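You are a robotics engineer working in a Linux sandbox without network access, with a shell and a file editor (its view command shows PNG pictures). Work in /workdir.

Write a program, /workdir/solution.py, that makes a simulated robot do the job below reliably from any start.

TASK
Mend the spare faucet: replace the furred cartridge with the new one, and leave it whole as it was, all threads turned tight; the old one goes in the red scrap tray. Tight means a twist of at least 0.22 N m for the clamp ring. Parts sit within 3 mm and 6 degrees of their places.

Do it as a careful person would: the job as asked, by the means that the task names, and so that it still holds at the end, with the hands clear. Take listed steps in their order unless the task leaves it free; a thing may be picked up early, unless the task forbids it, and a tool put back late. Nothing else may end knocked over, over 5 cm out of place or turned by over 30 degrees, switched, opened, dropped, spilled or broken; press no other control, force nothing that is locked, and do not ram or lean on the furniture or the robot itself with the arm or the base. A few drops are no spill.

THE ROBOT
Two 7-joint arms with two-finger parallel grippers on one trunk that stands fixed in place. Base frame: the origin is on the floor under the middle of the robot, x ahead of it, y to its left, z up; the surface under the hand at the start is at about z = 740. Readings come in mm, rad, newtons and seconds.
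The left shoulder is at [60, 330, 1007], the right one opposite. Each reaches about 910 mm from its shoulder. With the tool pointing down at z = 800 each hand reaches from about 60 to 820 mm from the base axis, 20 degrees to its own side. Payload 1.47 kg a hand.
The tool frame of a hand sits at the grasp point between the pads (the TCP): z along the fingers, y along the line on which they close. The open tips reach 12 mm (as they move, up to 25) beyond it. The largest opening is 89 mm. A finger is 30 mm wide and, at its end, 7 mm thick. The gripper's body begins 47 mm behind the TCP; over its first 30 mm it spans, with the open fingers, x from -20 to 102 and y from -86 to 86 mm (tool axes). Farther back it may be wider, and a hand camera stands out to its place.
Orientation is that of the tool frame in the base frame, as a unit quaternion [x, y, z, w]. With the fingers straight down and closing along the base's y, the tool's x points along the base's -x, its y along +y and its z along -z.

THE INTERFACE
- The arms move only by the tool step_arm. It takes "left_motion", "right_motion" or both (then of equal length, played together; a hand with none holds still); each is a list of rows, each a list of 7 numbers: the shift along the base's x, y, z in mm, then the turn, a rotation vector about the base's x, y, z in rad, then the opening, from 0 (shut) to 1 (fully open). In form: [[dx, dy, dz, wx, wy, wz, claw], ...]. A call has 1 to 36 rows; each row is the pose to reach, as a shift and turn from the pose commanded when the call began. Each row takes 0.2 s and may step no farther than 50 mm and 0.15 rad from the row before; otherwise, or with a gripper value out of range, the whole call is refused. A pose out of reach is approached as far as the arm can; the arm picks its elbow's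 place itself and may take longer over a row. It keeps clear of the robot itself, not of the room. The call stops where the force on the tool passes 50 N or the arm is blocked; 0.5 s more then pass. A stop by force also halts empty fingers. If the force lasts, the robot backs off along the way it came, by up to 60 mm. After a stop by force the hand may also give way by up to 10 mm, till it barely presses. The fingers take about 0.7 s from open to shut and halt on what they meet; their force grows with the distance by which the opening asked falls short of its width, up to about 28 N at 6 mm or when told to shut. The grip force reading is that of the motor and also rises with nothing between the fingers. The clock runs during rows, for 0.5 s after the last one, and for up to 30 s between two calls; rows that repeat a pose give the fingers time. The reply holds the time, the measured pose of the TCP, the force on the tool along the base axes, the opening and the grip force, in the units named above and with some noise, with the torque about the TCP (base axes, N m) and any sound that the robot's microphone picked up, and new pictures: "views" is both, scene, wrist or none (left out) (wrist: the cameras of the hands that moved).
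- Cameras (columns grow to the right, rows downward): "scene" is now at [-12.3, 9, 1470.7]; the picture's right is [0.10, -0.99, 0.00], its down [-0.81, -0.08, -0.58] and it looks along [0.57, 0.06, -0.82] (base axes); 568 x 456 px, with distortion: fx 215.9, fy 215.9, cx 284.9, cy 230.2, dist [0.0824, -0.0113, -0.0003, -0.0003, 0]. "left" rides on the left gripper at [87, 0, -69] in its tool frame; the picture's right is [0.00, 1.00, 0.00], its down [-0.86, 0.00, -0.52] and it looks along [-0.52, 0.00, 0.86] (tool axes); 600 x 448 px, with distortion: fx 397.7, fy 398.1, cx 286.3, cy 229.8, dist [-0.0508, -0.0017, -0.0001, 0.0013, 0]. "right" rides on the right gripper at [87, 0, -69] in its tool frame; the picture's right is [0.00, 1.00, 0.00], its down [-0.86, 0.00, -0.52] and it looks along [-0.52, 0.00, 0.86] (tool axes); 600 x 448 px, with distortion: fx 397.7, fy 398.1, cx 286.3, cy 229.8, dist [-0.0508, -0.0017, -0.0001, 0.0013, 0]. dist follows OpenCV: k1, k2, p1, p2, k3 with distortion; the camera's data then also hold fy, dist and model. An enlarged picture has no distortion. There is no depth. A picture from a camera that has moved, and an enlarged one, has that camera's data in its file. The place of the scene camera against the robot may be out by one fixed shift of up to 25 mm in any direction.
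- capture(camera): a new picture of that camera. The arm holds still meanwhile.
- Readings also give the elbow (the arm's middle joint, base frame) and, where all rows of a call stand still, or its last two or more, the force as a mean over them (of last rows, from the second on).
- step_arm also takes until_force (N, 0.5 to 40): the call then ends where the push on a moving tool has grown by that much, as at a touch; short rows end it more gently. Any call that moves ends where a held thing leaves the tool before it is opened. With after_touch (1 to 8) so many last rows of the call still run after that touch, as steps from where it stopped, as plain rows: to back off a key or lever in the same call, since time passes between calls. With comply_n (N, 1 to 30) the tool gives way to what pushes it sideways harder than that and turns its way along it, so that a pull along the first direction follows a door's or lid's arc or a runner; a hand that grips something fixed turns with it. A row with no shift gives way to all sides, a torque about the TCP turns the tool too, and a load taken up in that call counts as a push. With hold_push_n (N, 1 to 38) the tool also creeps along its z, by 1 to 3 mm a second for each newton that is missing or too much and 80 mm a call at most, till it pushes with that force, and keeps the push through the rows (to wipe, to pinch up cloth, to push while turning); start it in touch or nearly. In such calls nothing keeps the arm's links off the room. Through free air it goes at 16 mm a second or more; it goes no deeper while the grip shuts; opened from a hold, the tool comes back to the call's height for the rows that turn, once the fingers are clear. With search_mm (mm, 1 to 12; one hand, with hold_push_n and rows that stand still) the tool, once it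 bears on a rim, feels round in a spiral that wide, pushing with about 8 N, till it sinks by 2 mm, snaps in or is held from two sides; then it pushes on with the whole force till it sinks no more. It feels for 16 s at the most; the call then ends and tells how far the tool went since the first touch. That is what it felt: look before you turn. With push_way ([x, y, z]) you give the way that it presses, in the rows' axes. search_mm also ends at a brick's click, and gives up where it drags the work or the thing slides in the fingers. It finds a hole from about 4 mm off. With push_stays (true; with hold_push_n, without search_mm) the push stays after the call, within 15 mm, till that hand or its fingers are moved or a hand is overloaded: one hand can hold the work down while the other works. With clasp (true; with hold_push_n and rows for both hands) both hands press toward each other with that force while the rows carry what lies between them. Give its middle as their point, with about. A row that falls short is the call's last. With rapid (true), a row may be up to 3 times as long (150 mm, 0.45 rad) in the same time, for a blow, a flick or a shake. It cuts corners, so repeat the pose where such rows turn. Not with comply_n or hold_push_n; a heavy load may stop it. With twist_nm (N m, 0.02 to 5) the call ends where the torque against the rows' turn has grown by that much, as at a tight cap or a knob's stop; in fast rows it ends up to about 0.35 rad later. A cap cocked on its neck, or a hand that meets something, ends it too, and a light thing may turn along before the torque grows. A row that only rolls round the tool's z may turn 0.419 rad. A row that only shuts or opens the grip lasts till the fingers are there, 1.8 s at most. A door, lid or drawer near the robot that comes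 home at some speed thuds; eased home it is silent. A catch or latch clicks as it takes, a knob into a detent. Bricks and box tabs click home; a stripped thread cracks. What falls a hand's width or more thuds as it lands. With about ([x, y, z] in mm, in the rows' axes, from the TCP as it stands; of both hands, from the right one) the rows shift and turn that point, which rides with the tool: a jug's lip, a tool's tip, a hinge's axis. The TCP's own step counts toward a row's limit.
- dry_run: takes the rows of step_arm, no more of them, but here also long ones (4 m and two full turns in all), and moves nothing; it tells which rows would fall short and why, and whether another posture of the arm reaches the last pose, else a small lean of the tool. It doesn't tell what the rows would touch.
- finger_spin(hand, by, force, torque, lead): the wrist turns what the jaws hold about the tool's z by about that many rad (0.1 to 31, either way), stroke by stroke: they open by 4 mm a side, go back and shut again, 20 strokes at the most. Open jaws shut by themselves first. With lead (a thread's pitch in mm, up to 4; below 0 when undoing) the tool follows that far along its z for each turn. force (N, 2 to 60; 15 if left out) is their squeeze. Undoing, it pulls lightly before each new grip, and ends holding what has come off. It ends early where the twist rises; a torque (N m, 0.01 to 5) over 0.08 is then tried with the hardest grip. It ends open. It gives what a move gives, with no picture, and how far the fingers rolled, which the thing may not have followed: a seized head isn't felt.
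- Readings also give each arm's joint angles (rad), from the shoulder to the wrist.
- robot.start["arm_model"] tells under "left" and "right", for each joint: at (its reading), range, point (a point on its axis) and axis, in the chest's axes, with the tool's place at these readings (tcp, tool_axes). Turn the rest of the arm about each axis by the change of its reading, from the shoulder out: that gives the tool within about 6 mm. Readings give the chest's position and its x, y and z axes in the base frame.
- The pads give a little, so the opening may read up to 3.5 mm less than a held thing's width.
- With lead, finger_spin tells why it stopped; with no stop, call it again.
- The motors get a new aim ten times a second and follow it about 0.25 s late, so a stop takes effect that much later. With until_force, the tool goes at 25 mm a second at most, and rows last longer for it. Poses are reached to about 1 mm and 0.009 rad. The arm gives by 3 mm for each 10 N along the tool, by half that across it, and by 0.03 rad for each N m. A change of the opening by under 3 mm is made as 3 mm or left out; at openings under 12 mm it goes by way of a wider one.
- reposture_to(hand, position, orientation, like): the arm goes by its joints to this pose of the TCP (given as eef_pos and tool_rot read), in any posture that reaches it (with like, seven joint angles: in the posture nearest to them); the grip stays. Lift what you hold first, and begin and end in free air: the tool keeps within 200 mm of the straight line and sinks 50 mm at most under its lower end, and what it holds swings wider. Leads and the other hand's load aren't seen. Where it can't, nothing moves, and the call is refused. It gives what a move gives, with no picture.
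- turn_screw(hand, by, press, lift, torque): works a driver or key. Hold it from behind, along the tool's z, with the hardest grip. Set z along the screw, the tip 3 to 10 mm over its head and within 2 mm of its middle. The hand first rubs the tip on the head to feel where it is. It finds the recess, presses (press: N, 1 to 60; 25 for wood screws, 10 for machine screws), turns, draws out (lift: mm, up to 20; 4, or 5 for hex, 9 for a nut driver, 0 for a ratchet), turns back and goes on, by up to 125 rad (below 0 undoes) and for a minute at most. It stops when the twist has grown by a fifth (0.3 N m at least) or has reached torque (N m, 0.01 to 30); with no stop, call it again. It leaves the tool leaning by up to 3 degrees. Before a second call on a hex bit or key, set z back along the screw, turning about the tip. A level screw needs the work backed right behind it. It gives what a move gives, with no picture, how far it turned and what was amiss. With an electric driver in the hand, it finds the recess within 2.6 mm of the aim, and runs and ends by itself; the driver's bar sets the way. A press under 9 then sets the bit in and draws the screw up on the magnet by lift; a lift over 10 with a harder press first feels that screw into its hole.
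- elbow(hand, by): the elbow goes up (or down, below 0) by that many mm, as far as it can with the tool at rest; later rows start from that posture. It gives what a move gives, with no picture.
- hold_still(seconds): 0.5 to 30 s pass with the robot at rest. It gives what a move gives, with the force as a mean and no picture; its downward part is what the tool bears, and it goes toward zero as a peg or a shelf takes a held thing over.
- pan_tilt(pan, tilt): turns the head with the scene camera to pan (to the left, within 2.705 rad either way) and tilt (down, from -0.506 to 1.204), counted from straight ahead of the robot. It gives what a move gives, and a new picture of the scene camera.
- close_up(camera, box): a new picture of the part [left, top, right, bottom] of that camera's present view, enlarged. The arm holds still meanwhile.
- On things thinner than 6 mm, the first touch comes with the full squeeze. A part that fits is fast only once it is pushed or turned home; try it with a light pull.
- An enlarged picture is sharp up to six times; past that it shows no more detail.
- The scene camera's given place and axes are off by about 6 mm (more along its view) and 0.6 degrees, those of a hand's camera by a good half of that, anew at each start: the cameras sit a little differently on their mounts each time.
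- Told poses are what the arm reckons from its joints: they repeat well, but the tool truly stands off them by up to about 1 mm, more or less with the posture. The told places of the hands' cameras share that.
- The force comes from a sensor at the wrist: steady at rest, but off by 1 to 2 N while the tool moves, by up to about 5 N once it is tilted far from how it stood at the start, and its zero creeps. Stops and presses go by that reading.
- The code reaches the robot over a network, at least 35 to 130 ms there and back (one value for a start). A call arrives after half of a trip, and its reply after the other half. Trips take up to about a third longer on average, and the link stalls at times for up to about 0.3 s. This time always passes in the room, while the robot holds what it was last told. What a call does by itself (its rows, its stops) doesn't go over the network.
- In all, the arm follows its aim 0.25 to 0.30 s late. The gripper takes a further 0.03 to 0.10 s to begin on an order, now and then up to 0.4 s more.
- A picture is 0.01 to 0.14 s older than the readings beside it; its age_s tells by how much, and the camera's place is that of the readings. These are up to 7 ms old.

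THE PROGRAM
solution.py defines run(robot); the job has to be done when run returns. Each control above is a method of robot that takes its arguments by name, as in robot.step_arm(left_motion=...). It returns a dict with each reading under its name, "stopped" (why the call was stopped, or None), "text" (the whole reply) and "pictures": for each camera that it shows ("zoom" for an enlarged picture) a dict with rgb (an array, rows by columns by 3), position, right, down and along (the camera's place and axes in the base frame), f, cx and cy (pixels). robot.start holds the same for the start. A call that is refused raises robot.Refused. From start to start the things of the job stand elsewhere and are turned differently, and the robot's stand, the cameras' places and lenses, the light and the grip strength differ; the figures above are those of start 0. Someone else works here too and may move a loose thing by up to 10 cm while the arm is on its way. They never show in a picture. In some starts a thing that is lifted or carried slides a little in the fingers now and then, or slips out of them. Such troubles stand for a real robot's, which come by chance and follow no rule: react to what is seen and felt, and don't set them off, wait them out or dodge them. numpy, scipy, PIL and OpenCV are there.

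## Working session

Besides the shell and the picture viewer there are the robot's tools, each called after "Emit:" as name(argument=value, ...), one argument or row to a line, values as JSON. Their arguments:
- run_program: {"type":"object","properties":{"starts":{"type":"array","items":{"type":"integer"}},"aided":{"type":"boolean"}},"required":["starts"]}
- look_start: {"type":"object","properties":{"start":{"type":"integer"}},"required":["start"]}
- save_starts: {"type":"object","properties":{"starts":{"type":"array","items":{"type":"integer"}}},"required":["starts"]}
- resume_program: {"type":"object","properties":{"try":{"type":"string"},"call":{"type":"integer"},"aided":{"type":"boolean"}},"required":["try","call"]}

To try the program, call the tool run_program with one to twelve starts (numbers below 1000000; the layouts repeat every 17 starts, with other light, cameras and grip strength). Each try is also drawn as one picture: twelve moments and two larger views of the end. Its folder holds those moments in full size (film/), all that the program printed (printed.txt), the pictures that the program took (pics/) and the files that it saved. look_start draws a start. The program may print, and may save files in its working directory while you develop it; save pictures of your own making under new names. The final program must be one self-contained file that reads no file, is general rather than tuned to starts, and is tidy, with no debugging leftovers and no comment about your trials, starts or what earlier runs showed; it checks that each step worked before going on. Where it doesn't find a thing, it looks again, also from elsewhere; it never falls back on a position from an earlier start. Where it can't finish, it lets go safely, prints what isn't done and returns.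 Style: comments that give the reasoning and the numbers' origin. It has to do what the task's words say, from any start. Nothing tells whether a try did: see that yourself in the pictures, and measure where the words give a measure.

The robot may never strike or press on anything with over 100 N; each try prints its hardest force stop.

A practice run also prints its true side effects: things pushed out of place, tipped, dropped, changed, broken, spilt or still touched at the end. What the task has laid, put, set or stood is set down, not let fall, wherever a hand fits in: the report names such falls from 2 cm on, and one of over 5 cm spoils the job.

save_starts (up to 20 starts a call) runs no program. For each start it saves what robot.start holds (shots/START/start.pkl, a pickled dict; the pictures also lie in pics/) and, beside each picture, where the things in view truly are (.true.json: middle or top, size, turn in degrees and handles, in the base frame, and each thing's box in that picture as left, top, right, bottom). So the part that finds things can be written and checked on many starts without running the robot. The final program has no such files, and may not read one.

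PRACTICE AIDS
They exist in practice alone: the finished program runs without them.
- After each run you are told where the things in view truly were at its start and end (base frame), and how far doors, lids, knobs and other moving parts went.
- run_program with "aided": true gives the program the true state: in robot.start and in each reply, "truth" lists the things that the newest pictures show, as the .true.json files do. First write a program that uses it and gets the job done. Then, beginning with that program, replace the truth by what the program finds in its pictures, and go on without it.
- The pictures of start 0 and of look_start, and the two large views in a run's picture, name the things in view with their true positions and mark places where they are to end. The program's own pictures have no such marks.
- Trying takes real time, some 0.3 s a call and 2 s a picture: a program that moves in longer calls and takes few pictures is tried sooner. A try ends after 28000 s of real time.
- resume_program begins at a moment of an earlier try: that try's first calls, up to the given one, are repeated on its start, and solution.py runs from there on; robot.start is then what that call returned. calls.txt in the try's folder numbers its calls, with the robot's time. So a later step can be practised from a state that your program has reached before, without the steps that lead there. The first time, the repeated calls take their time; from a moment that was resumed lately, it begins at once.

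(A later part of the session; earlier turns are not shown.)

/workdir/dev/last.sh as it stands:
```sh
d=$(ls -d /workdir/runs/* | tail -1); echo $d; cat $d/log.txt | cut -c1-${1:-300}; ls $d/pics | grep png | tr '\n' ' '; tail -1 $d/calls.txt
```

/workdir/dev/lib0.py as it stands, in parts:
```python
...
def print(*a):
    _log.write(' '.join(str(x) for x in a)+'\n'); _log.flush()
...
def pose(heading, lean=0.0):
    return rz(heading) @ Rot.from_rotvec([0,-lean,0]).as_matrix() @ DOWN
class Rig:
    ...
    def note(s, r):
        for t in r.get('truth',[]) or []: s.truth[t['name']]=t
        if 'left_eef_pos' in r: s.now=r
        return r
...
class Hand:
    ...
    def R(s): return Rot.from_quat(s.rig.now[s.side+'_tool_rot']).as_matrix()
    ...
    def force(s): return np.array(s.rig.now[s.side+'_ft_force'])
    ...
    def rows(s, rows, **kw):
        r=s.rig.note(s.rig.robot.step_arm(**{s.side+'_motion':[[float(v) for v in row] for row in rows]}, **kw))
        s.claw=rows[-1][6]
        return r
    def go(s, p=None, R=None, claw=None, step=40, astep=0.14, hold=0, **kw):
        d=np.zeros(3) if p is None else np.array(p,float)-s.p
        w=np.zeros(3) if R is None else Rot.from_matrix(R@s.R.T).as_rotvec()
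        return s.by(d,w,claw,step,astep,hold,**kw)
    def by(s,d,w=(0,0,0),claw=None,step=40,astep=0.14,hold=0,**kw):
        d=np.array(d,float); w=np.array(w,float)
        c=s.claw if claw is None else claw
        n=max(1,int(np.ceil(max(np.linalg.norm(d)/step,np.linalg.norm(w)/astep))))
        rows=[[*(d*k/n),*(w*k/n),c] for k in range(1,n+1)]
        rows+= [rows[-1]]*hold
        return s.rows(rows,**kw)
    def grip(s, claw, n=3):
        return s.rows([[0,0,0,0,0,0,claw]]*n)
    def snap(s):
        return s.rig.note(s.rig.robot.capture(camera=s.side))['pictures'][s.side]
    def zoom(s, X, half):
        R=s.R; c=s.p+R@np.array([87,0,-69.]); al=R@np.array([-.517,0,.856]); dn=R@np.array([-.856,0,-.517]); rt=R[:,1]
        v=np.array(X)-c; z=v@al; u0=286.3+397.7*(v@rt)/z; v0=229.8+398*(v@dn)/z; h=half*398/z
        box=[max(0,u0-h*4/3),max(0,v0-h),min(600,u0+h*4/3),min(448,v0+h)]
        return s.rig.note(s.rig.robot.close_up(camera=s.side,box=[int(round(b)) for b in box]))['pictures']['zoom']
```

```bash
bash /workdir/dev/last.sh 600 | sed 's/  */ /g; s/\.0,/,/g'
```

```text
/workdir/runs/014_start3
off t=12 p=[577.4 -14.8 970.7] hd=-80.9 z=[ 0.01 -0.16] F=[ 0.2 -0.1 -0.7] T=[0.02, 0.04, 0.0] w=37.6 q7=-1.47 | [582, -48, 958.0] -81.0 0 | [584, -50.0] -81.0 ['heard: pop']
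set t=19 p=[428.4 -15.2 766.6] hd=-80.9 z=[ 0.09 -0.07] F=[0.1 0. 0.1] T=[0.02, 0, 0.01] w=37.6 q7=-1.456 | [433, -48, 754.0] -81.0 0 | [584, -50.0] -81.0 : the force on the tool changed by as much as was 
off t=31 p=[577.7 -15.9 933.1] hd=-81.0 z=[ 0.03 -0.32] F=[-0.2 -0.2 0.1] T=[0.03, -0.02, 0.0] w=54.5 q7=-1.48 | [578, -15, 923.0] -81.0 0 | [584, -50.0] -81.0 
set t=38 p=[427.9 75.7 765.6] hd=-80.9 z=[ 0.03 -0.32] F=[0.3 0. 0.7] T=[0.03, 0.01, 0.0] w=54.5 q7=-1.326 | [428, 77, 756.0] -81.0 0 | [584, -50.0] -81.0 : the force on the tool changed by as much as was 
at ring t=44 p=[578.9 -15.3 855.2] hd=-81.1 z=[-0.14 -0.34] F=[0.3 0.1 0.2] T=[-0.01, 0.04, 0.0] w=64.3 q7=-1.534 | [578, -15, 838.0] -81.0 0 | [584, -50.0] -81.0 
back t=48 p=[578.1 -15.7 855. ] hd=42.2 z=[ 0.34 -0.24] F=[-0.1 0.1 0. ] T=[-0.01, -0.01, 0.0] w=64.3 q7=2.375 | [578, -15, 838.0] -81.0 0 | [584, -50.0] -81.0 
grip t=50 p=[577.8 -15.3 855.2] hd=42.2 z=[ 0.3 -0.13] F=[ 0.6 -0.4 0.1] T=[0.26, 0.29, -0.02] w=47.2 q7=2.375 | [578, -15, 838.0] -81.0 0 | [584, -50.0] -81.0 
nudge t=51 p=[577.8 -15.3 855.1] hd=44.3 z=[ 0.26 -0.02] F=[-1.1 -0.3 0.6] T=[-0.05, 0.03, 0.1] w=47.2 q7=2.34 | [578, -15, 838.0] -79.0 0 | [584, -50.0] -81.0 
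nudge t=52 p=[577.8 -15.3 855.1] hd=46.7 z=[ 0.15 -0.06] F=[-1.5 -0.2 0.6] T=[-0.14, -0.13, 0.08] w=47.2 q7=2.3 | [578, -15, 838.0] -77.0 0 | [584, -50.0] -81.0 
nudge t=54 p=[577.9 -15.3 855.1] hd=48.9 z=[ 0.15 -0.06] F=[-1.2 -0.1 0.1] T=[-0.19, -0.23, 0.02] w=47.2 q7=2.264 | [578, -15, 838.0] -75.0 0 | [584, -50.0] -81.0 
nudge t=55 p=[577.9 -15.4 855. ] hd=51.0 z=[0.1 0.05] F=[-1.6 -0.4 0.4] T=[-0.06, -0.05, 0.04] w=47.2 q7=2.227 | [578, -15, 838.0] -73.0 0 | [584, -50.0] -81.0 
nudge t=56 p=[577.9 -15.4 855. ] hd=53.4 z=[0.1 0.05] F=[ 0.7 -0.4 -0.4] T=[0.16, 0.31, 0.04] w=47.2 q7=2.187 | [578, -15, 838.0] -71.0 0 | [584, -50.0] -81.0 
nudge t=57 p=[577.9 -15.4 854.9] hd=55.8 z=[0.1 0.05] F=[-0.7 0.2 0.1] T=[-0.2, -0.29, -0.03] w=47.2 q7=2.147 | [578, -15, 838.0] -68.0 0 | [584, -50.0] -81.0 
undo 0.40 t=60 p=[578.9 -14.6 855.3] hd=-160.8 z=[0.19 0.26] F=[ 3.9 1.1 -0.2] T=[-0.06, 0, 0.01] w=47.2 q7=-0.246 | [578, -15, 839.0] 75.0 0 | [584, -50.0] -81.0 
undo 0.80 t=62 p=[577.6 -14.6 855.9] hd=-17.5 z=[ 0.34 -0.05] F=[-1.3 1.4 0.8] T=[0.27, -0.19, -0.02] w=47.2 q7=-2.553 | [578, -15, 839.0] -142.0 0 | [584, -50.0] -81.0 
try lift t=63 p=[577.6 -14.6 855.9] hd=-17.7 z=[0.24 0.08] F=[0.3 2.4 0.1] T=[-0.35, 0.17, 0.04] w=47.2 q7=-2.55 | [578, -15, 839.0] -142.0 0 | [584, -50.0] -81.0 the force on the tool changed by as much as was a 
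back t=69 p=[578.5 -14.4 855.4] hd=47.2 z=[ 0.35 -0.22] F=[0.1 0.2 0.1] T=[-0.02, 0.03, 0.0] w=63.6 q7=2.297 | [578, -15, 839.0] -142.0 0 | [584, -50.0] -81.0 
grip t=71 p=[578.6 -14.5 855.6] hd=47.2 z=[0.37 0.29] F=[ 0.7 -0.1 -0.1] T=[0.21, 0.23, 0.01] w=46.8 q7=2.292 | [578, -15, 839.0] -143.0 0 | [584, -50.0] -81.0 
undo 1.19 t=74 p=[577.9 -15. 855.9] hd=-169.4 z=[-0.34 -0.03] F=[-3.2 -0.4 1.6] T=[0.02, 0, -0.04] w=46.4 q7=-0.098 | [578, -15, 840.0] 0.0 0 | [584, -50.0] -81.0 
undo 1.59 t=76 p=[578.4 -15.1 856.4] hd=-26.5 z=[ 0.2 -0.16] F=[0. 0.2 0.1] T=[0, -0.03, 0.02] w=46.4 q7=-2.41 | [578, -15, 840.0] 142.0 0 | [584, -50.0] -81.0 
try lift t=78 p=[578.3 -15.1 856.4] hd=-26.6 z=[ 0.42 -0.22] F=[-0.7 -0.3 -0.5] T=[0.03, -0.03, 0.03] w=46.4 q7=-2.409 | [578, -15, 840.0] 142.0 0 | [584, -50.0] -81.0 the force on the tool changed by as much as was a 
back t=83 p=[577.8 -14.9 855.3] hd=46.5 z=[ 0.3 -0.12] F=[0. 0. 0.1] T=[0, 0.01, 0.0] w=64.0 q7=2.304 | [578, -15, 840.0] 142.0 0 | [584, -50.0] -81.0 
grip t=85 p=[578.2 -15. 855.4] hd=46.5 z=[ 0.15 -0.06] F=[-0.2 0.1 0.1] T=[-0.01, -0.02, 0.0] w=47.2 q7=2.304 | [578, -15, 840.0] 142.0 0 | [584, -50.0] -81.0 
undo 1.99 t=88 p=[578.5 -14.7 856.2] hd=-170.2 z=[-0.13 0.22] F=[0.1 0.3 0.6] T=[0.01, 0.01, -0.03] w=47.2 q7=-0.091 | [578, -15, 841.0] -75.0 0 | [584, -50.0] -81.0 
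undo 2.39 t=90 p=[578.1 -14.6 856.8] hd=-26.5 z=[-0.08 -0.33] F=[0.8 3.1 0.2] T=[-0.01, 0.01, -0.04] w=47.2 q7=-2.409 | [578, -15, 842.0] 69.0 0 | [584, -50.0] -81.0 
try lift t=92 p=[578.1 -14.6 856.8] hd=-26.7 z=[-0.08 -0.33] F=[0.4 1. 0. ] T=[0.04, 0.02, 0.04] w=47.2 q7=-2.405 | [578, -15, 842.0] 69.0 0 | [584, -50.0] -81.0 the force on the tool changed by as much as was a 
back t=97 p=[577.2 -14.8 855.6] hd=46.5 z=[ 0.35 -0.23] F=[ 0.2 -0.2 0.1] T=[0.04, 0.03, 0.01] w=63.6 q7=2.304 | [578, -15, 842.0] 69.0 0 | [584, -50.0] -81.0 
grip t=99 p=[577.6 -15.2 854.9] hd=46.5 z=[ 0.51 -0.03] F=[-0.2 0. 0.1] T=[0.02, -0.08, 0.0] w=46.8 q7=2.302 | [578, -15, 842.0] 69.0 0 | [584, -50.0] -81.0 
undo 2.79 t=101 p=[579. -14.9 855.4] hd=-170.2 z=[-0.14 0.33] F=[2.9 1.3 0. ] T=[-0.07, 0.03, -0.02] w=46.8 q7=-0.093 | [578, -15, 842.0] -148.0 0 | [584, -50.0] -81.0 
undo 3.18 t=104 p=[577.5 -14.9 856.2] hd=-27.1 z=[-0.03 -0.11] F=[0.7 2.3 0. ] T=[0.06, -0.01, 0.01] w=46.8 q7=-2.402 | [578, -15, 843.0] -5.0 0 | [584, -50.0] -81.0 
try lift t=107 p=[578.1 -15.7 864.5] hd=-27.4 z=[-0.03 -0.11] F=[-0.2 0.3 -0.6] T=[-0.03, -0.02, 0.0] w=46.8 q7=-2.393 | [579, -16, 852.0] -5.0 0 | [584, -50.0] -81.0 
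back on t=110 p=[577.8 -14.6 855.6] hd=-27.4 z=[-0.05 -0.22] F=[-0.3 0.7 -0.5] T=[0, 0.04, 0.02] w=46.8 q7=-2.395 | [578, -15, 842.0] -6.0 0 | [584, -50.0] -81.0 : the force on the tool changed by as much as was 
do 0.20 t=112 p=[578.5 -14.3 855.4] hd=-99.0 z=[-0.16 0.01] F=[ 3.7 2.4 -1.7] T=[0.02, 0.1, 0.04] w=46.8 q7=-1.244 | [578, -15, 842.0] -77.0 0 | [584, -50.0] -81.0 
do 0.40 t=115 p=[578.9 -14.8 855.1] hd=-170.4 z=[-0.03 0.34] F=[ 3.2 3.4 -1.6] T=[-0.08, 0.06, 0.04] w=46.8 q7=-0.089 | [578, -15, 842.0] -149.0 0 | [584, -50.0] -81.0 
do 0.60 t=117 p=[578.4 -15.3 854.8] hd=117.9 z=[0.28 0.24] F=[ 2.7 1.7 -1.4] T=[-0.01, 0.02, 0.04] w=46.8 q7=1.1 | [578, -15, 842.0] 139.0 0 | [584, -50.0] -81.0 
do 0.80 t=121 p=[577.9 -15.1 854.5] hd=46.3 z=[ 0.3 -0.12] F=[-0.3 -0.1 2. ] T=[0.02, 0.09, 0.0] w=46.8 q7=2.309 | [578, -15, 841.0] 68.0 0 | [584, -50.0] -81.0 
back t=126 p=[577.6 -14.4 854.6] hd=-38.4 z=[ 0.21 -0.44] F=[-0.2 0.1 -0.1] T=[-0.02, -0.03, 0.01] w=64.0 q7=-2.215 | [578, -15, 841.0] 68.0 0 | [584, -50.0] -81.0 
grip t=128 p=[577.9 -14.4 854.6] hd=-38.0 z=[ 0.25 -0.33] F=[-0.1 -0.2 0.1] T=[0.05, -0.02, 0.0] w=46.0 q7=-2.222 | [578, -15, 841.0] 68.0 0 | [584, -50.0] -81.0 
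do 0.99 t=131 p=[578.5 -14.2 854.3] hd=-110.0 z=[-0.15 -0.38] F=[ 2.6 0.2 -0.1] T=[0.03, -0.02, 0.04] w=46.0 q7=-1.063 | [578, -15, 841.0] -4.0 0 | [584, -50.0] -81.0 
do 1.19 t=133 p=[578.8 -14.7 854.1] hd=178.6 z=[-0.23 0. ] F=[3.5 0.7 0. ] T=[0.02, 0.07, 0.03] w=46.0 q7=0.098 | [578, -15, 841.0] -76.0 0 | [584, -50.0] -81.0 
do 1.39 t=136 p=[578.4 -15.1 854. ] hd=107.2 z=[-0.02 0.16] F=[4.2 0.6 0.1] T=[-0.07, 0.53, 0.03] w=46.0 q7=1.279 | [578, -15, 840.0] -147.0 0 | [584, -50.0] -81.0 
do 1.59 t=138 p=[577.9 -14.9 853.6] hd=35.5 z=[0.29 0.21] F=[-1.8 0.5 0.5] T=[-0.25, 0.08, 0.04] w=46.0 q7=2.489 | [578, -15, 840.0] 141.0 0 | [584, -50.0] -81.0 
back t=144 p=[577.2 -14.4 854. ] hd=-38.8 z=[-0.04 -0.11] F=[-0.2 -0.2 -0.1] T=[0.03, -0.02, 0.0] w=64.3 q7=-2.215 | [578, -15, 840.0] 141.0 0 | [584, -50.0] -81.0 
grip t=145 p=[577.5 -14.1 854.2] hd=-38.6 z=[0.15 0.07] F=[ 1.6 2.3 -0.1] T=[0.25, -0.17, 0.02] w=47.2 q7=-2.217 | [578, -15, 840.0] 141.0 0 | [584, -50.0] -81.0 
do 1.79 t=148 p=[578.5 -14.1 854.2] hd=-110.5 z=[0.12 0.22] F=[1.2 3.2 0.4] T=[-0.05, -0.24, 0.02] w=47.2 q7=-1.065 | [578, -15, 840.0] 70.0 0 | [584, -50.0] -81.0 
do 1.99 t=150 p=[578.9 -14.9 853.8] hd=178.1 z=[0.12 0.11] F=[1.8 2. 0.2] T=[-0.11, -0.02, -0.03] w=47.2 q7=0.105 | [578, -15, 839.0] -2.0 0 | [584, -50.0] -81.0 
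do 2.19 t=153 p=[578.3 -15.6 853.8] hd=106.4 z=[0.32 0.05] F=[ 1.8 -0.6 0.9] T=[-0.16, 0.15, -0.01] w=47.2 q7=1.29 | [578, -15, 839.0] -74.0 0 | [584, -50.0] -81.0 
do 2.39 t=155 p=[577.6 -15.1 853. ] hd=34.6 z=[ 0.21 -0.29] F=[-0.7 -2.6 0.2] T=[-0.12, 0.03, 0.03] w=47.2 q7=2.505 | [578, -15, 839.0] -145.0 0 | [584, -50.0] -81.0 
back t=161 p=[578.7 -16. 854.8] hd=-38.6 z=[ 0.21 -0.44] F=[-0.2 -0.2 0.2] T=[0.03, -0.03, 0.0] w=63.6 q7=-2.218 | [578, -15, 839.0] -145.0 0 | [584, -50.0] -81.0 
grip t=163 p=[578.5 -15.2 854.9] hd=-38.6 z=[ 0.36 -0.37] F=[ 3.9 1.8 -0.2] T=[-0.23, 0.12, 0.04] w=46.0 q7=-2.218 | [578, -15, 839.0] -145.0 0 | [584, -50.0] -81.0 
do 2.59 t=165 p=[577.9 -15.6 854.6] hd=-110.0 z=[-0.16 0.03] F=[-1.1 -0.5 0. ] T=[0.02, -0.52, 0.03] w=46.0 q7=-1.073 | [578, -15, 839.0] 144.0 0 | [584, -50.0] -81.0 
do 2.79 t=168 p=[577.6 -14.7 854.1] hd=178.4 z=[-0.45 0.35] F=[-1.8 1. 0.3] T=[0.08, 0, 0.04] w=46.0 q7=0.094 | [578, -15, 838.0] 73.0 0 | [584, -50.0] -81.0 
do 2.98 t=170 p=[578. -14.1 853.8] hd=106.6 z=[0.05 0.25] F=[2.2 4. 0.1] T=[-0.22, 0.54, 0.04] w=46.0 q7=1.285 | [578, -15, 838.0] 1.0 0 | [584, -50.0] -81.0 
do 3.18 t=172 p=[578.3 -14.1 853.7] hd=92.6 z=[0.08 0.24] F=[-1.5 1.3 1.4] T=[-0.06, 0.58, -0.07] w=45.6 q7=1.527 | [578, -15, 838.0] -13.0 0 | [584, -50.0] -81.0 the torque grew by the amount asked; the commande 
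nudge t=173 p=[578.3 -14.1 853.6] hd=90.8 z=[-0. 0.32] F=[-3.6 0.3 2.2] T=[-0.08, 0, 0.14] w=45.6 q7=1.559 | [578, -15, 838.0] -14.0 0 | [584, -50.0] -81.0 
nudge t=174 p=[578.3 -14.1 853.4] hd=88.7 z=[0. 0.32] F=[ 2.6 0.2 -0.1] T=[0.12, -0.05, 0.1] w=45.6 q7=1.592 | [578, -15, 838.0] -16.0 0 | [584, -50.0] -81.0 
nudge t=176 p=[578.4 -14.1 853.3] hd=86.5 z=[0.01 0.32] F=[-1.3 -0.3 1.8] T=[0, 0.36, 0.35] w=45.6 q7=1.632 | [578, -15, 838.0] -18.0 0 | [584, -50.0] -81.0 
nudge t=177 p=[578.4 -14.1 853.3] hd=84.3 z=[0.02 0.32] F=[ 3.7 -0.5 0.2] T=[0.25, 0.57, 0.26] w=46.0 q7=1.669 | [578, -15, 838.0] -20.0 0 | [584, -50.0] -81.0 
nudge t=178 p=[578.4 -14.1 853.3] hd=82.3 z=[-0.06 0.25] F=[-1.3 -0.3 1. ] T=[0.04, 0.38, 0.57] w=46.0 q7=1.703 | [578, -15, 838.0] -22.0 0 | [584, -50.0] -81.0 
open t=180 p=[578.5 -14.2 853.4] hd=81.5 z=[0.02 0.32] F=[ 0. -0.1 -0.1] T=[0.02, -0.01, 0.01] w=64.3 q7=1.716 | [578, -15, 838.0] -22.0 0 | [584, -50.0] -81.0 
000_left.png 000_right.png 000_scene.png 006_right.png 010_right.png 018_right.png 022_right.png 028_right.png 040_right.png 042_right.png 043_right.png 050_right.png 051_right.png 052_right.png 059_right.png 060_right.png 062_right.png 068_right.png 069_right.png 071_right.png 072_right.png 074_right.png 075_right.png 076_right.png 078_right.png 084_right.png 085_right.png 087_right.png 088_right.png 094_right.png 095_right.png 097_right.png 098_right.png 104_right.png 105_right.png 106_right.png 108_right.png 116_right.png 90 179.7 s capture
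```

```bash
cd /workdir; cat > dev/e12.py <<'EOF'
def run(robot):
    g=Rig(robot); r=Hand(g,'right'); l=Hand(g,'left')
    def brief(tag,name):
        n=g.now; R=r.R; t=g.truth.get(name,{'centre':0,'yaw':0,'tilt':0,'foot_top_z':0})
        print(f"{tag} p={r.p} F={r.force} Tz={n['right_torque'][2]} w={r.width} | {t['centre']} {t['foot_top_z']} {t['yaw']} {t['tilt']}", (n['stopped'] or '')[30:70], [x for x in n['text'].split('\n') if x.startswith('heard')] or '')
    r.snap(); brief('begin','clamp ring')
    r.claw=64/89
    r.grip(0,4); print(list(g.now.keys())); print([x for x in g.now['text'].split('\n') if not x.startswith(('left','truth','chest'))])
    for k in range(5):
        r.by([0,0,0],[0,0,-0.03],hold=3); tz=[g.now['right_torque'][2]]
        for j in range(5):
            g.note(robot.hold_still(seconds=0.5)); tz.append(g.now['right_torque'][2])
        r.snap(); print('tz',tz,g.truth['clamp ring']['yaw'],g.truth['spare faucet']['yaw'], [x for x in g.now['text'].split('\n') if x.startswith('heard')])
        if np.mean(tz)>0.4: break
    g.note(robot.hold_still(seconds=1)); print([x for x in g.now['text'].split('\n') if not x.startswith(('left','truth','chest'))])
    r.grip(64/89); r.by([0,0,90])
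    P=np.array([578,-15.2]); H=np.radians(-81)
    r.by([0,0,0],[0,0,np.radians(160)],astep=0.4); r.go([*P,950],pose(H))
    for name,C,z,claw in (('dome cover',[428,76.6],765,75),('faucet lever',[428.3,-15.3],767,60)):
        r.go([*C,960],claw=1); r.go([*C,z],claw=claw/89); r.grip(0,4); r.go([*C,960]); r.go([*P,960],views='wrist'); brief('over',name)
        if r.width<10: return
        r.go([*P,z+150]); r.by([0,0,-70],step=2,until_force=4,views='wrist'); brief('touch',name)
        for k in range(8):
            r.by([0,0,-1.5],hold=1,views='wrist'); brief('push',name)
            if r.force[2]>20: break
        r.grip(claw/89); r.go([*P,960],views='wrist'); brief('done',name)
EOF
cat dev/lib0.py dev/e12.py > solution.py
```

```text
(no output)
```

Emit:
resume_program(
  try="014_start3",
  call=90,
  aided=true,
)

```text
start 3: the program ran to its end; ended at 284 s after 76 calls; force stops 0; side effects: none; picture: runs/015_start3/film.png
truly, at the start (base frame, mm): spare faucet middle [584.0, -50.0, 790.0], turned -81.0 degrees; new cartridge middle [574.0, -242.0, 783.0], turned -76.0 degrees; dome cover middle [578.0, -15.0, 844.0], turned -81.0 degrees; faucet lever middle [583.0, -48.0, 878.0], turned -81.0 degrees; scrap tray top [573.0, 315.0, 744.0], turned -83.0 degrees; red scrap tray middle [573.0, 315.0, 755.0], turned -83.0 degrees; white parts tray middle [593.0, -279.0, 747.0], turned -76.0 degrees
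truly, at the end (base frame, mm): spare faucet middle [584.0, -50.0, 790.0], turned -81.0 degrees; new cartridge middle [574.0, -242.0, 783.0], turned -76.0 degrees; dome cover middle [579.0, -15.0, 845.0], turned -81.0 degrees; faucet lever middle [583.0, -48.0, 879.0], turned -82.0 degrees; scrap tray top [573.0, 315.0, 744.0], turned -83.0 degrees; white parts tray middle [593.0, -279.0, 747.0], turned -76.0 degrees; red scrap tray middle [573.0, 315.0, 755.0], turned -83.0 degrees; faucet leaflet middle [923.0, -92.0, 873.0], turned -104.0 degrees
```

```bash
d=$(ls -d /workdir/runs/* | tail -1); cat $d/log.txt | cut -c1-900 | sed 's/  */ /g; s/\.0,/,/g'
```

```text
begin p=[578.5 -14.4 853.3] F=[-0.1 -0.1 -0.1] Tz=0.0 w=64.3 | [578, -15, 838.0] [830, 846.0] -22.0 0 
['stopped', 'text', 'time', 'left_eef_pos', 'left_tool_rot', 'left_ft_force', 'left_mean force', 'left_torque', 'left_gripper_width', 'left_grip_force', 'left_joint angles', 'left_elbow', 'right_eef_pos', 'right_tool_rot', 'right_ft_force', 'right_mean force', 'right_torque', 'right_gripper_width', 'right_grip_force', 'right_joint angles', 'right_elbow', "right joints allow a turn about the tool's z of", 'chest position', 'chest axes', 'head pan, tilt', 'truth', 'pictures']
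['time: 181.5', 'right_eef_pos: [578.4, -14.4, 853.3]', 'right_tool_rot: [-0.655, 0.756, 0.002, 0.002]', 'right_ft_force: [-1.3, -0.4, -0.2]', 'right_mean force: [-0.02, -0.3, 0.15]', 'right_torque: [-0.1, -0.37, 0.17]', 'right_gripper_width: 46.0', 'right_grip_force: 27.8', 'right_joint angles: [1.381, 1.061, -1.285, 1.518, 1.038, 1.347, 1.712]', 'right_elbow: [159.1, -80.9, 1136.9]', "right joints allow a turn about the tool's z of: [1.396, -5.236]", 'head pan, tilt: [0.099, 0.871]']
tz [0.4, 0.4, 0.16, 0.3, 0.3, 0.24] -23.0 -81.0 []
tz [0.56, 0.51, 0.21, 0.27, 0.41, 0.34] -24.0 -81.0 []
tz [0.57, 0.34, 0.41, 0.44, 0.14, 0.14] -25.0 -81.0 []
tz [0.58, 0.43, 0.24, 0.21, 0.3, 0.15] -26.0 -81.0 []
tz [0.58, 0.33, 0.14, 0.33, 0.36, 0.09] -26.0 -81.0 []
['time: 219.6', 'right_eef_pos: [578.3, -14.1, 853.5]', 'right_tool_rot: [-0.597, 0.802, 0.002, 0.002]', 'right_ft_force: [0.1, -0.3, 0.1]', 'right_mean force: [-0.2, -0.59, 0.47]', 'right_torque: [-0.13, -0.41, 0.12]', 'right_gripper_width: 46.8', 'right_grip_force: 28.2', 'right_joint angles: [1.388, 1.087, -1.314, 1.515, 1.066, 1.368, 1.848]', 'right_elbow: [158, -78, 1130.9]', 'head pan, tilt: [0.099, 0.871]']
over p=[578.6 -15.2 959.8] F=[ 0.2 0.1 -0.6] Tz=0.0 w=54.5 | [579, -16, 950.0] [935, 966.0] -81.0 0 
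touch p=[578.3 -14.5 854.1] F=[-0.1 0.5 0.2] Tz=0.0 w=54.5 | [579, -16, 845.0] [829, 860.0] -81.0 0 : the force on the tool changed by as mu 
push p=[578.3 -14.4 854.1] F=[-0.2 0.2 2.4] Tz=0.01 w=54.5 | [579, -15, 845.0] [829, 860.0] -81.0 0 
push p=[578.5 -14.3 854. ] F=[-1.8 -0.3 5.7] Tz=0.0 w=54.5 | [579, -15, 845.0] [829, 860.0] -81.0 0 
push p=[578.4 -14.2 854. ] F=[-0.4 -0.1 6.7] Tz=0.0 w=54.5 | [579, -15, 845.0] [829, 860.0] -81.0 0 
push p=[578.5 -14.2 854. ] F=[-2. -0.7 9.6] Tz=0.0 w=54.5 | [579, -15, 845.0] [829, 860.0] -81.0 0 
push p=[578.6 -14. 854. ] F=[-2.6 -0.9 11.4] Tz=0.0 w=54.5 | [579, -15, 845.0] [829, 860.0] -81.0 0 
push p=[578.6 -14. 853.9] F=[-3.8 -0.7 14.4] Tz=0.0 w=54.5 | [579, -15, 845.0] [829, 860.0] -81.0 0 
push p=[578.7 -14. 853.9] F=[-4.5 -1. 16.1] Tz=0.0 w=54.5 | [579, -15, 845.0] [829, 860.0] -81.0 0 
push p=[578.8 -14. 853.7] F=[-6.3 -1.7 19.2] Tz=0.0 w=54.5 | [579, -15, 844.0] [829, 860.0] -81.0 0 
done p=[577. -15.1 948.2] F=[-0.3 0.5 0.5] Tz=0.01 w=75.2 | [579, -15, 845.0] [829, 860.0] -81.0 0 
over p=[578.6 -15.8 960.8] F=[ 0.1 0.1 -0.4] Tz=0.01 w=37.6 | [584, -49, 947.0] [933, 961.0] -82.0 0 
touch p=[578.4 -15.1 892.9] F=[0.2 0.4 0.3] Tz=0.0 w=37.6 | [583, -48, 879.0] [865, 893.0] -82.0 0 : the force on the tool changed by as mu 
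push p=[578.4 -15.1 892.8] F=[0.3 0.3 2.2] Tz=0.0 w=37.6 | [583, -48, 879.0] [865, 893.0] -82.0 0 
push p=[578.5 -15.1 892.8] F=[-0.7 -0.1 5.5] Tz=0.01 w=37.6 | [583, -48, 879.0] [865, 893.0] -82.0 0 
push p=[578.6 -15. 892.8] F=[-1.5 -0.3 7.1] Tz=0.0 w=37.6 | [584, -48, 879.0] [865, 893.0] -82.0 0 
push p=[578.7 -14.9 892.7] F=[-3.2 -1.2 10.5] Tz=0.0 w=37.6 | [584, -48, 879.0] [865, 893.0] -82.0 0 
push p=[578.7 -14.9 892.7] F=[-4.2 -1.3 11.7] Tz=0.01 w=37.6 | [584, -48, 879.0] [865, 893.0] -82.0 0 
push p=[578.7 -14.9 892.6] F=[-5.6 -2.5 15. ] Tz=0.0 w=37.6 | [584, -48, 879.0] [865, 893.0] -82.0 0 
push p=[578.7 -14.9 892.6] F=[-6.6 -2.6 16.6] Tz=0.01 w=37.6 | [584, -48, 879.0] [865, 893.0] -82.0 0 
push p=[578.7 -14.9 892.6] F=[-7.1 -3.2 18.1] Tz=0.0 w=37.6 | [584, -48, 879.0] [865, 893.0] -82.0 0 
done p=[577.5 -16.1 948.2] F=[-0.2 0.1 -0.4] Tz=0.01 w=60.4 | [583, -48, 879.0] [865, 893.0] -82.0 0 
```

```bash
cd /workdir; grep -n "" runs/015_start3/calls.txt | sed -n '128,146p' | cut -d: -f2 | tr '\n' ';'; cat > dev/e13.py <<'EOF'
def run(robot):
    g=Rig(robot); r=Hand(g,'right'); l=Hand(g,'left')
    def brief(tag,name):
        n=g.now; R=r.R; t=g.truth.get(name,{'centre':0,'yaw':0,'tilt':0,'foot_top_z':0})
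        print(f"{tag} t={n['time']} p={r.p} F={r.force} w={r.width} | {t['centre']} {t['foot_top_z']} {t['yaw']} {t['tilt']}", (n['stopped'] or '')[30:70], [x for x in n['text'].split('\n') if not x.startswith(('left','right','truth','chest','time','head','stopped'))] or '')
    r.snap(); brief('begin','dome cover')
    if r.width<50 or r.width>58: return
    r.claw=0
    P=np.array([578,-15.2]); H=np.radians(-81)
    for name,C,z,claw in (('dome cover',[428,76.6],765,75),('faucet lever',[428.3,-15.3],767,60)):
        if name!='dome cover':
            r.go([*C,960],claw=1); r.go([*C,z],claw=claw/89); r.grip(0,4); r.go([*C,960]); r.go([*P,960],views='wrist'); brief('over',name)
            if r.width<10: return
        r.go([*P,z+150]); r.by([0,0,-70],step=2,until_force=4,views='wrist'); brief('touch',name)
        for f in (10,14,18,22,26,30):
            r.rows([[0,0,0,0,0,0,0]]*8,hold_push_n=f,views='wrist'); brief(f'push {f}',name)
            if 'click' in g.now['text']: break
        r.by([0,0,14],step=0.5,until_force=f+3,views='wrist'); brief('pull',name)
        r.grip(claw/89); r.go([*P,960],views='wrist'); brief('done',name)
EOF
cat dev/lib0.py dev/e13.py > solution.py
```

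```text
128 219.6 s hold_still;129 221.1 s step_arm;130 222.4 s step_arm;131 224.5 s step_arm;132 226.3 s step_arm;133 228.8 s step_arm;134 231.3 s step_arm;135 233.2 s step_arm;136 235.0 s step_arm;137 236.8 s step_arm;138 237.9 s step_arm;139 245.1 s step_arm;140 246.2 s step_arm;141 247.3 s step_arm;142 248.4 s step_arm;143 249.4 s step_arm;144 250.5 s step_arm;145 251.6 s step_arm;146 252.7 s step_arm;
```

Emit:
resume_program(
  try="015_start3",
  call=137,
  aided=true,
)

```text
start 3: the program ran to its end; ended at 306 s after 28 calls; force stops 0; side effects: none; picture: runs/016_start3/film.png
truly, at the start (base frame, mm): spare faucet middle [584.0, -50.0, 790.0], turned -81.0 degrees; new cartridge middle [574.0, -242.0, 783.0], turned -76.0 degrees; dome cover middle [578.0, -15.0, 844.0], turned -81.0 degrees; faucet lever middle [583.0, -48.0, 878.0], turned -81.0 degrees; scrap tray top [573.0, 315.0, 744.0], turned -83.0 degrees; red scrap tray middle [573.0, 315.0, 755.0], turned -83.0 degrees; white parts tray middle [593.0, -279.0, 747.0], turned -76.0 degrees
truly, at the end (base frame, mm): spare faucet middle [584.0, -50.0, 790.0], turned -81.0 degrees; new cartridge middle [574.0, -242.0, 783.0], turned -76.0 degrees; dome cover middle [578.0, -15.0, 844.0], turned -81.0 degrees; faucet lever middle [583.0, -48.0, 878.0], turned -82.0 degrees; scrap tray top [573.0, 315.0, 744.0], turned -83.0 degrees; white parts tray middle [593.0, -279.0, 747.0], turned -76.0 degrees; red scrap tray middle [573.0, 315.0, 755.0], turned -83.0 degrees; faucet leaflet middle [923.0, -92.0, 873.0], turned -104.0 degrees
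```

```bash
d=$(ls -d /workdir/runs/* | tail -1); cat $d/log.txt | cut -c1-400 | sed 's/  */ /g; s/\.0,/,/g'
```

```text
begin t=236.8 p=[578.7 -15.2 959.7] F=[ 0.2 0.1 -0.6] w=54.5 | [579, -16, 950.0] [935, 966.0] -81.0 0 
touch t=245.5 p=[578.2 -14.4 854.1] F=[0. 0.7 0.4] w=54.5 | [579, -15, 845.0] [829, 860.0] -81.0 0 : the force on the tool changed by as mu 
push 10 t=247.7 p=[578.4 -14.2 854. ] F=[-1.7 -0.7 9.3] w=54.5 | [579, -15, 845.0] [829, 860.0] -81.0 0 
push 14 t=250.0 p=[578.6 -13.9 853.9] F=[-4.1 -1.5 13.8] w=54.5 | [579, -15, 845.0] [829, 860.0] -81.0 0 
push 18 t=252.3 p=[578.7 -13.9 853.7] F=[-6.5 -2. 18.7] w=54.5 | [579, -15, 844.0] [829, 860.0] -81.0 0 
push 22 t=254.6 p=[578.1 -13.9 847.8] F=[-7.6 -1.8 16.6] w=54.5 | [578, -15, 844.0] [828, 859.0] -81.0 0 ['heard: snap']
push 26 t=256.9 p=[578.1 -13.1 837.3] F=[-12. -3.2 26. ] w=54.0 | [578, -15, 844.0] [828, 859.0] -81.0 0 
push 30 t=259.2 p=[578.1 -13.1 837.2] F=[-12.1 -3.6 27.5] w=54.0 | [578, -15, 844.0] [828, 859.0] -81.0 0 
pull t=265.5 p=[578.1 -13.1 837.4] F=[-1.5 1. 5.7] w=54.0 | [578, -15, 844.0] [828, 859.0] -81.0 0 
done t=269.3 p=[577.9 -16.6 956.1] F=[ 0. 0.4 -0.1] w=74.8 | [578, -15, 844.0] [828, 859.0] -81.0 0 
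over t=277.6 p=[578.2 -14.4 960. ] F=[ 0.1 0.5 -0.5] w=37.6 | [583, -47, 947.0] [933, 961.0] -82.0 0 
touch t=282.5 p=[578.3 -15.2 892.3] F=[0.2 0.9 0.6] w=37.6 | [583, -48, 879.0] [865, 893.0] -82.0 0 : the force on the tool changed by as mu 
push 10 t=284.8 p=[578.7 -15. 892.1] F=[-3.3 0.7 9.5] w=37.6 | [584, -48, 879.0] [865, 893.0] -82.0 0 
push 14 t=287.1 p=[578.7 -14.9 892.1] F=[-3.4 0.1 13.6] w=37.6 | [584, -48, 879.0] [865, 893.0] -82.0 0 
push 18 t=289.4 p=[578.8 -14.9 892. ] F=[-7.6 -1.3 17.3] w=37.6 | [584, -48, 879.0] [865, 893.0] -82.0 0 
push 22 t=291.8 p=[578.7 -14.9 891.8] F=[-7.8 -1.8 21.2] w=37.6 | [584, -48, 879.0] [865, 893.0] -82.0 0 
push 26 t=294.1 p=[578.3 -15. 890.8] F=[-12.4 -3.4 25.2] w=37.6 | [583, -48, 878.0] [864, 892.0] -82.0 0 ['heard: snap']
push 30 t=296.4 p=[578.3 -14.3 884.4] F=[-13.6 -3.8 26.4] w=37.2 | [583, -48, 878.0] [864, 892.0] -82.0 0 
pull t=302.7 p=[578.3 -14.3 884.3] F=[-2.3 0.6 3.2] w=37.2 | [583, -48, 878.0] [864, 892.0] -82.0 0 
done t=305.8 p=[577.5 -16.8 957.5] F=[-0.1 0.7 -0.4] w=60.0 | [583, -48, 878.0] [864, 892.0] -82.0 0 
```

```bash
cd /workdir; df -h . | tail -1; python3 - <<'EOF'
import pickle, numpy as np
from scipy.spatial.transform import Rotation as Rot
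np.set_printoptions(precision=3,suppress=True)
for s in (0,5,9,16):
    d=pickle.load(open(f'shots/{s}/start.pkl','rb'))
    for h in ('right',):
        p=d['pictures'][h]; R=Rot.from_quat(d[h+'_tool_rot']).as_matrix()
        print(s,h,R.T@(p['position']-d[h+'_eef_pos']),R.T@p['along'],p['f'],p['cx'],p['cy'],'scene f',d['pictures']['scene']['f'],d['pictures']['scene'].get('dist'))
EOF
cat > dev/c1.py <<'EOF'
import pickle
def run(robot):
    g=Rig(robot); r=Hand(g,'right'); l=Hand(g,'left'); data=[]
    def keep(tag,pic,h=r):
        q=dict(pic); q['rgb']=cv2.imencode('.png',pic['rgb'])[1].tobytes()
        data.append(dict(tag=tag,pic=q,p=h.p,R=h.R,w=h.width,truth=dict(g.truth)))
    def brief(tag,name,h=r):
        n=g.now; t=g.truth.get(name,{'centre':0,'yaw':0,'tilt':0,'foot_top_z':0})
        print(f"{tag} {name} t={n['time']:.0f} p={h.p} F={h.force} w={h.width} el={n[h.side+'_elbow'][2]} | {t['centre']} {t['foot_top_z']} {t['yaw']} {t['tilt']}", (n['stopped'] or '')[30:70], [x for x in n['text'].split('\n') if x.startswith('heard')] or '')
    def axis(name):
        t=g.truth[name]; c=np.array(t['centre'],float); a=np.radians(t['yaw'])
        k={'faucet lever':33,'spare faucet':35}.get(name,0)
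        return c[:2]-k*np.array([np.cos(a),np.sin(a)])
    H=np.radians(-90); V=np.array([0,-1.])
    def hover(tag,xy,top,h=r,head=H,wide=True):
        h.go([*xy,top+60],pose(head),step=45)
        if wide: keep(tag+'_wide',h.snap(),h)
        keep(tag,h.zoom([*xy,top-15],42),h)
    def held(tag,name,z):
        keep(tag,r.zoom(r.p+[0,0,z],48)); brief(tag,name)
    def pick(name,tag,top,z,claw,head=H,lift=960):
        for k in range(4):
            xy=axis(name); r.go([*r.p[:2],max(r.p[2],950)]); r.go([*xy,955],pose(head),claw=1); hover(tag,xy,top,head=head)
            if np.linalg.norm(axis(name)-xy)>3: print('MOVED',name,axis(name)-xy); continue
            if g.truth[name]['tilt']>5: raise RuntimeError('tilted '+name)
            r.go([*xy,z],claw=claw/89,step=25); r.grip(0,3); held(tag+'_grip',name,-15)
            r.go([*xy,lift],step=20); held(tag+'_held',name,-15)
            if r.width>5: return
            print('SLIPPED',name); r.grip(1)
        raise RuntimeError('no pick')
    def park(name,xy,z,claw):
        r.go([*xy,r.p[2]],pose(H),step=30); r.go([*xy,z+22],step=30); r.by([0,0,-32],step=2,until_force=3); r.snap(); brief('set',name)
        if r.width<5: raise RuntimeError('lost '+name)
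        r.grip(claw/89); r.go([*xy,950])
    def put(name,tag,z,claw,head=H):
        P=axis('spare faucet'); r.go([*(P+35*V),955],pose(head),step=30); keep(tag+'_over_wide',r.snap()); P=axis('spare faucet')
        keep(tag+'_over',r.zoom([*P,845],42)); r.go([*P,955]); held(tag+'_held2',name,-15)
        if r.width<5: raise RuntimeError('lost '+name)
        r.go([*P,z+62]); r.by([0,0,-68],step=2,until_force=4); held(tag+'_in',name,-15)
    def press(name,w,z):
        P=axis('spare faucet'); r.go([*P,z+6]); r.grip(w/89); r.go([*P,z+6]); r.by([0,0,-10],step=1,until_force=4); brief('tips',name)
        for f in (26,32):
            r.rows([[0,0,0,0,0,0,w/89]]*10,hold_push_n=f); heard='snap' in g.now['text']; brief(f'press {f}',name)
            if heard: break
        r.go([*P,955],claw=None); r.grip(1)
    def roll(q): r.by([0,0,0],[0,0,g.now['right_joint angles'][6]-q],astep=0.4)
    try:
        l.go([330,480,1080],pose(0.5)); r.go([330,-480,1080],pose(-0.5))
        keep('scene',g.note(robot.capture(camera='scene'))['pictures']['scene'])
        P=axis('spare faucet'); Y=np.radians(g.truth['spare faucet']['yaw'])
        r.go([P[0]-40,P[1]-40,1080],pose(H)); keep('high',r.snap()); P=axis('spare faucet')
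        for hd,dz,fw,sd in ((-90,60,0,0),(-90,150,-20,50),(-20,60,25,-30),(-20,130,0,0),(-150,60,25,30),(-210,130,-30,-40),(-270,55,0,0),(-270,150,25,40)):
            a=np.radians(hd); o=fw*np.array([np.cos(a),np.sin(a)])+sd*np.array([-np.sin(a),np.cos(a)])
            d=np.array([*(P+o),892+dz])-r.p; cur=getattr(r,'hd',H); r.by(d,[0,0,a-cur],astep=0.14); r.hd=a
            keep('cal',r.zoom([*P,892],30))
        r.by([0,0,0],[0,0,np.pi],astep=0.4)
        S={'faucet lever':P+[-150,-10],'dome cover':P+[-140,85],'clamp ring':P+[-60,150],'furred cartridge':P+[-150,170]}
        pick('faucet lever','lever_on',892,891,60,head=Y); park('faucet lever',S['faucet lever'],767,60)
        pick('dome cover','dome_on',859,852.5,75); park('dome cover',S['dome cover'],765,75)
        P=axis('spare faucet'); r.go([*P,950],claw=1); hover('ring_on',P,862)
        r.go([*P,855],claw=64/89,step=25)
        for stroke in range(5):
            roll(2.4); r.go([*P,855]); r.grip(0,3); r.by([0,0,1.2],[0,0,4.9],astep=0.3,twist_nm=0.9)
            if stroke>=3:
                r.by([0,0,8],step=1,until_force=5)
                if not g.now['stopped']: break
            r.grip(64/89)
        r.go([*P,950],step=20); roll(-1.1); held('ring_on_held','clamp ring',-15); park('clamp ring',S['clamp ring'],765,68)
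        pick('furred cartridge','old_on',870,869,50); park('furred cartridge',S['furred cartridge'],803,50)
        hover('old_table',axis('furred cartridge'),810); r.go([*r.p[:2],950]); r.go([*axis('spare faucet'),950]); hover('bore',axis('spare faucet'),850)
        r.go([P[0]-130,P[1]+40,1020]); keep('parts_high',r.snap())
        r.go([400,-400,1020]); keep('scene2',g.note(robot.capture(camera='scene'))['pictures']['scene'])
        C=axis('furred cartridge'); HL=np.radians(90)
        l.go([*C,980],pose(HL)); hover('old_left',C,810,h=l,head=HL); C=axis('furred cartridge')
        l.go([*C,803],claw=55/89); l.grip(0,3); l.go([*C,870],step=20); T=np.array(g.truth['scrap tray']['top'][:2])
        l.go([*T,870],step=30); keep('tray',l.snap(),l); l.go([*T,830]); l.by([0,0,-32],step=2,until_force=3); l.grip(55/89); l.go([*T,950]); keep('tray_after',l.snap(),l); brief('scrap','furred cartridge',l)
        l.go([330,480,1080])
        pick('new cartridge','new_tray',815,807,55); put('new cartridge','new',869,50); r.grip(50/89); hover('new_on',axis('spare faucet'),870,wide=False)
        pick('clamp ring','ring_table',760,765,68); put('clamp ring','ring',859,64)
        P=axis('spare faucet'); turns=0
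        for stroke in range(7):
            a=min(4.9,2.5-g.now['right_joint angles'][6]); q0=g.now['right_joint angles'][6]
            r.by([0,0,-1.5*a/6.283-(1 if stroke==0 else 0)],[0,0,-a],astep=0.2,twist_nm=0.15); turns+=(g.now['right_joint angles'][6]-q0)/6.283
            if g.now['stopped']: break
            r.grip(64/89); roll(-2.4); r.go([*P,855]); r.grip(0,3)
        tz=[]
        for k in range(12):
            r.by([0,0,0],[0,0,-0.04]); tz.append(g.now['right_torque'][2])
            if sum(t>0.38 for t in tz)>=2: break
        print('turns',turns,'tz',tz)
        r.grip(64/89); r.go([*P,950],claw=None); roll(-1.1); hover('ring_new',P,862,wide=False); brief('tight','clamp ring')
        pick('dome cover','dome_table',771,765,75); put('dome cover','dome',854,75); r.grip(75/89); press('dome cover',31,885); hover('dome_new',axis('spare faucet'),859,wide=False)
        pick('faucet lever','lever_table',768,767,60,head=np.radians(g.truth['faucet lever']['yaw'])); put('faucet lever','lever',892,60,head=np.radians(g.truth['spare faucet']['yaw'])); r.grip(60/89); press('faucet lever',0,918)
        hover('lever_new',axis('spare faucet'),892); brief('end','faucet lever')
    except Exception as e:
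        print('EXC',repr(e))
        r.go([*r.p[:2],1020]); keep('fail',r.snap())
    pickle.dump(data,open('data.pkl','wb'))
EOF
cat dev/lib0.py dev/c1.py > solution.py
```

```text
/dev/vda        252G  1.6G   80G   2% /
0 right [ 87.1   0.1 -69.9] [-0.518  0.001  0.855] 397.7 286.3 229.8 scene f 215.9 [ 0.082 -0.011 -0.    -0.     0.   ]
5 right [ 86.699  -0.573 -69.7  ] [-0.517  0.001  0.856] 397.7 286.3 229.8 scene f 229.4 [ 0.082 -0.011 -0.    -0.     0.   ]
9 right [ 86.2   0.3 -69.6] [-0.517  0.     0.856] 397.7 286.3 229.8 scene f 227.1 [ 0.082 -0.011 -0.    -0.     0.   ]
16 right [ 86.302  -0.768 -70.098] [-0.519 -0.001  0.855] 397.7 286.3 229.8 scene f 217.4 [ 0.082 -0.011 -0.    -0.     0.   ]
```

Emit:
run_program(
  starts=[1,13,15],
  aided=true,
)

```text
start 1: the program ran to its end; ended at 351 s after 259 calls; force stops 0; side effects: none; picture: runs/017_start1/film.png
truly, at the start (base frame, mm): spare faucet middle [538.0, -4.0, 790.0], turned -65.0 degrees; new cartridge middle [538.0, -235.0, 783.0], turned -128.0 degrees; dome cover middle [523.0, 27.0, 844.0], turned -65.0 degrees; faucet lever middle [537.0, -3.0, 878.0], turned -65.0 degrees; scrap tray top [524.0, 364.0, 744.0], turned -83.0 degrees; white parts tray middle [521.0, -273.0, 747.0], turned -128.0 degrees
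truly, at the end (base frame, mm): spare faucet middle [538.0, -4.0, 790.0], turned -65.0 degrees; dome cover middle [523.0, 27.0, 844.0], turned -67.0 degrees; faucet lever middle [537.0, -2.0, 878.0], turned -64.0 degrees; furred cartridge middle [524.0, 364.0, 783.0], turned -65.0 degrees; scrap tray top [524.0, 364.0, 744.0], turned -83.0 degrees; faucet leaflet middle [858.0, 65.0, 873.0], turned -77.0 degrees; white parts tray middle [521.0, -273.0, 747.0], turned -128.0 degrees; red scrap tray middle [524.0, 364.0, 755.0], turned -83.0 degrees

start 13: the program ran to its end; ended at 42 s after 40 calls; force stops 0; side effects: none; picture: runs/017_start13/film.png
truly, at the start (base frame, mm): spare faucet middle [677.0, -117.0, 790.0], turned -89.0 degrees; new cartridge middle [567.0, -294.0, 783.0], turned -87.0 degrees; dome cover middle [677.0, -82.0, 844.0], turned -89.0 degrees; faucet lever middle [677.0, -115.0, 878.0], turned -89.0 degrees; scrap tray top [682.0, 264.0, 744.0], turned -90.0 degrees
truly, at the end (base frame, mm): spare faucet middle [677.0, -117.0, 790.0], turned -89.0 degrees; new cartridge middle [567.0, -294.0, 783.0], turned -87.0 degrees; dome cover middle [677.0, -82.0, 844.0], turned -89.0 degrees; faucet lever middle [617.0, 142.0, 754.0], turned 66.0 degrees; furred cartridge middle [677.0, -82.0, 845.0], turned -89.0 degrees; scrap tray top [682.0, 264.0, 744.0], turned -90.0 degrees; red scrap tray middle [682.0, 264.0, 755.0], turned -90.0 degrees; faucet leaflet middle [952.0, -41.0, 873.0], turned -98.0 degrees

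start 15: the program ran to its end; ended at 347 s after 259 calls; force stops 0; side effects: none; picture: runs/017_start15/film.png
truly, at the start (base frame, mm): spare faucet middle [506.0, -87.0, 790.0], turned -89.0 degrees; new cartridge middle [514.0, -325.0, 783.0], turned -72.0 degrees; dome cover middle [505.0, -52.0, 844.0], turned -89.0 degrees; faucet lever middle [506.0, -85.0, 878.0], turned -89.0 degrees; scrap tray top [453.0, 263.0, 744.0], turned -82.0 degrees; white parts tray middle [536.0, -360.0, 747.0], turned -72.0 degrees; red scrap tray middle [453.0, 263.0, 755.0], turned -82.0 degrees
truly, at the end (base frame, mm): spare faucet middle [506.0, -87.0, 790.0], turned -89.0 degrees; dome cover middle [505.0, -52.0, 844.0], turned -89.0 degrees; faucet lever middle [506.0, -85.0, 878.0], turned -89.0 degrees; furred cartridge middle [453.0, 263.0, 783.0], turned -89.0 degrees; scrap tray top [453.0, 263.0, 744.0], turned -82.0 degrees; faucet leaflet middle [731.0, -23.0, 873.0], turned -92.0 degrees; white parts tray middle [536.0, -360.0, 747.0], turned -72.0 degrees; red scrap tray middle [453.0, 263.0, 755.0], turned -82.0 degrees
```

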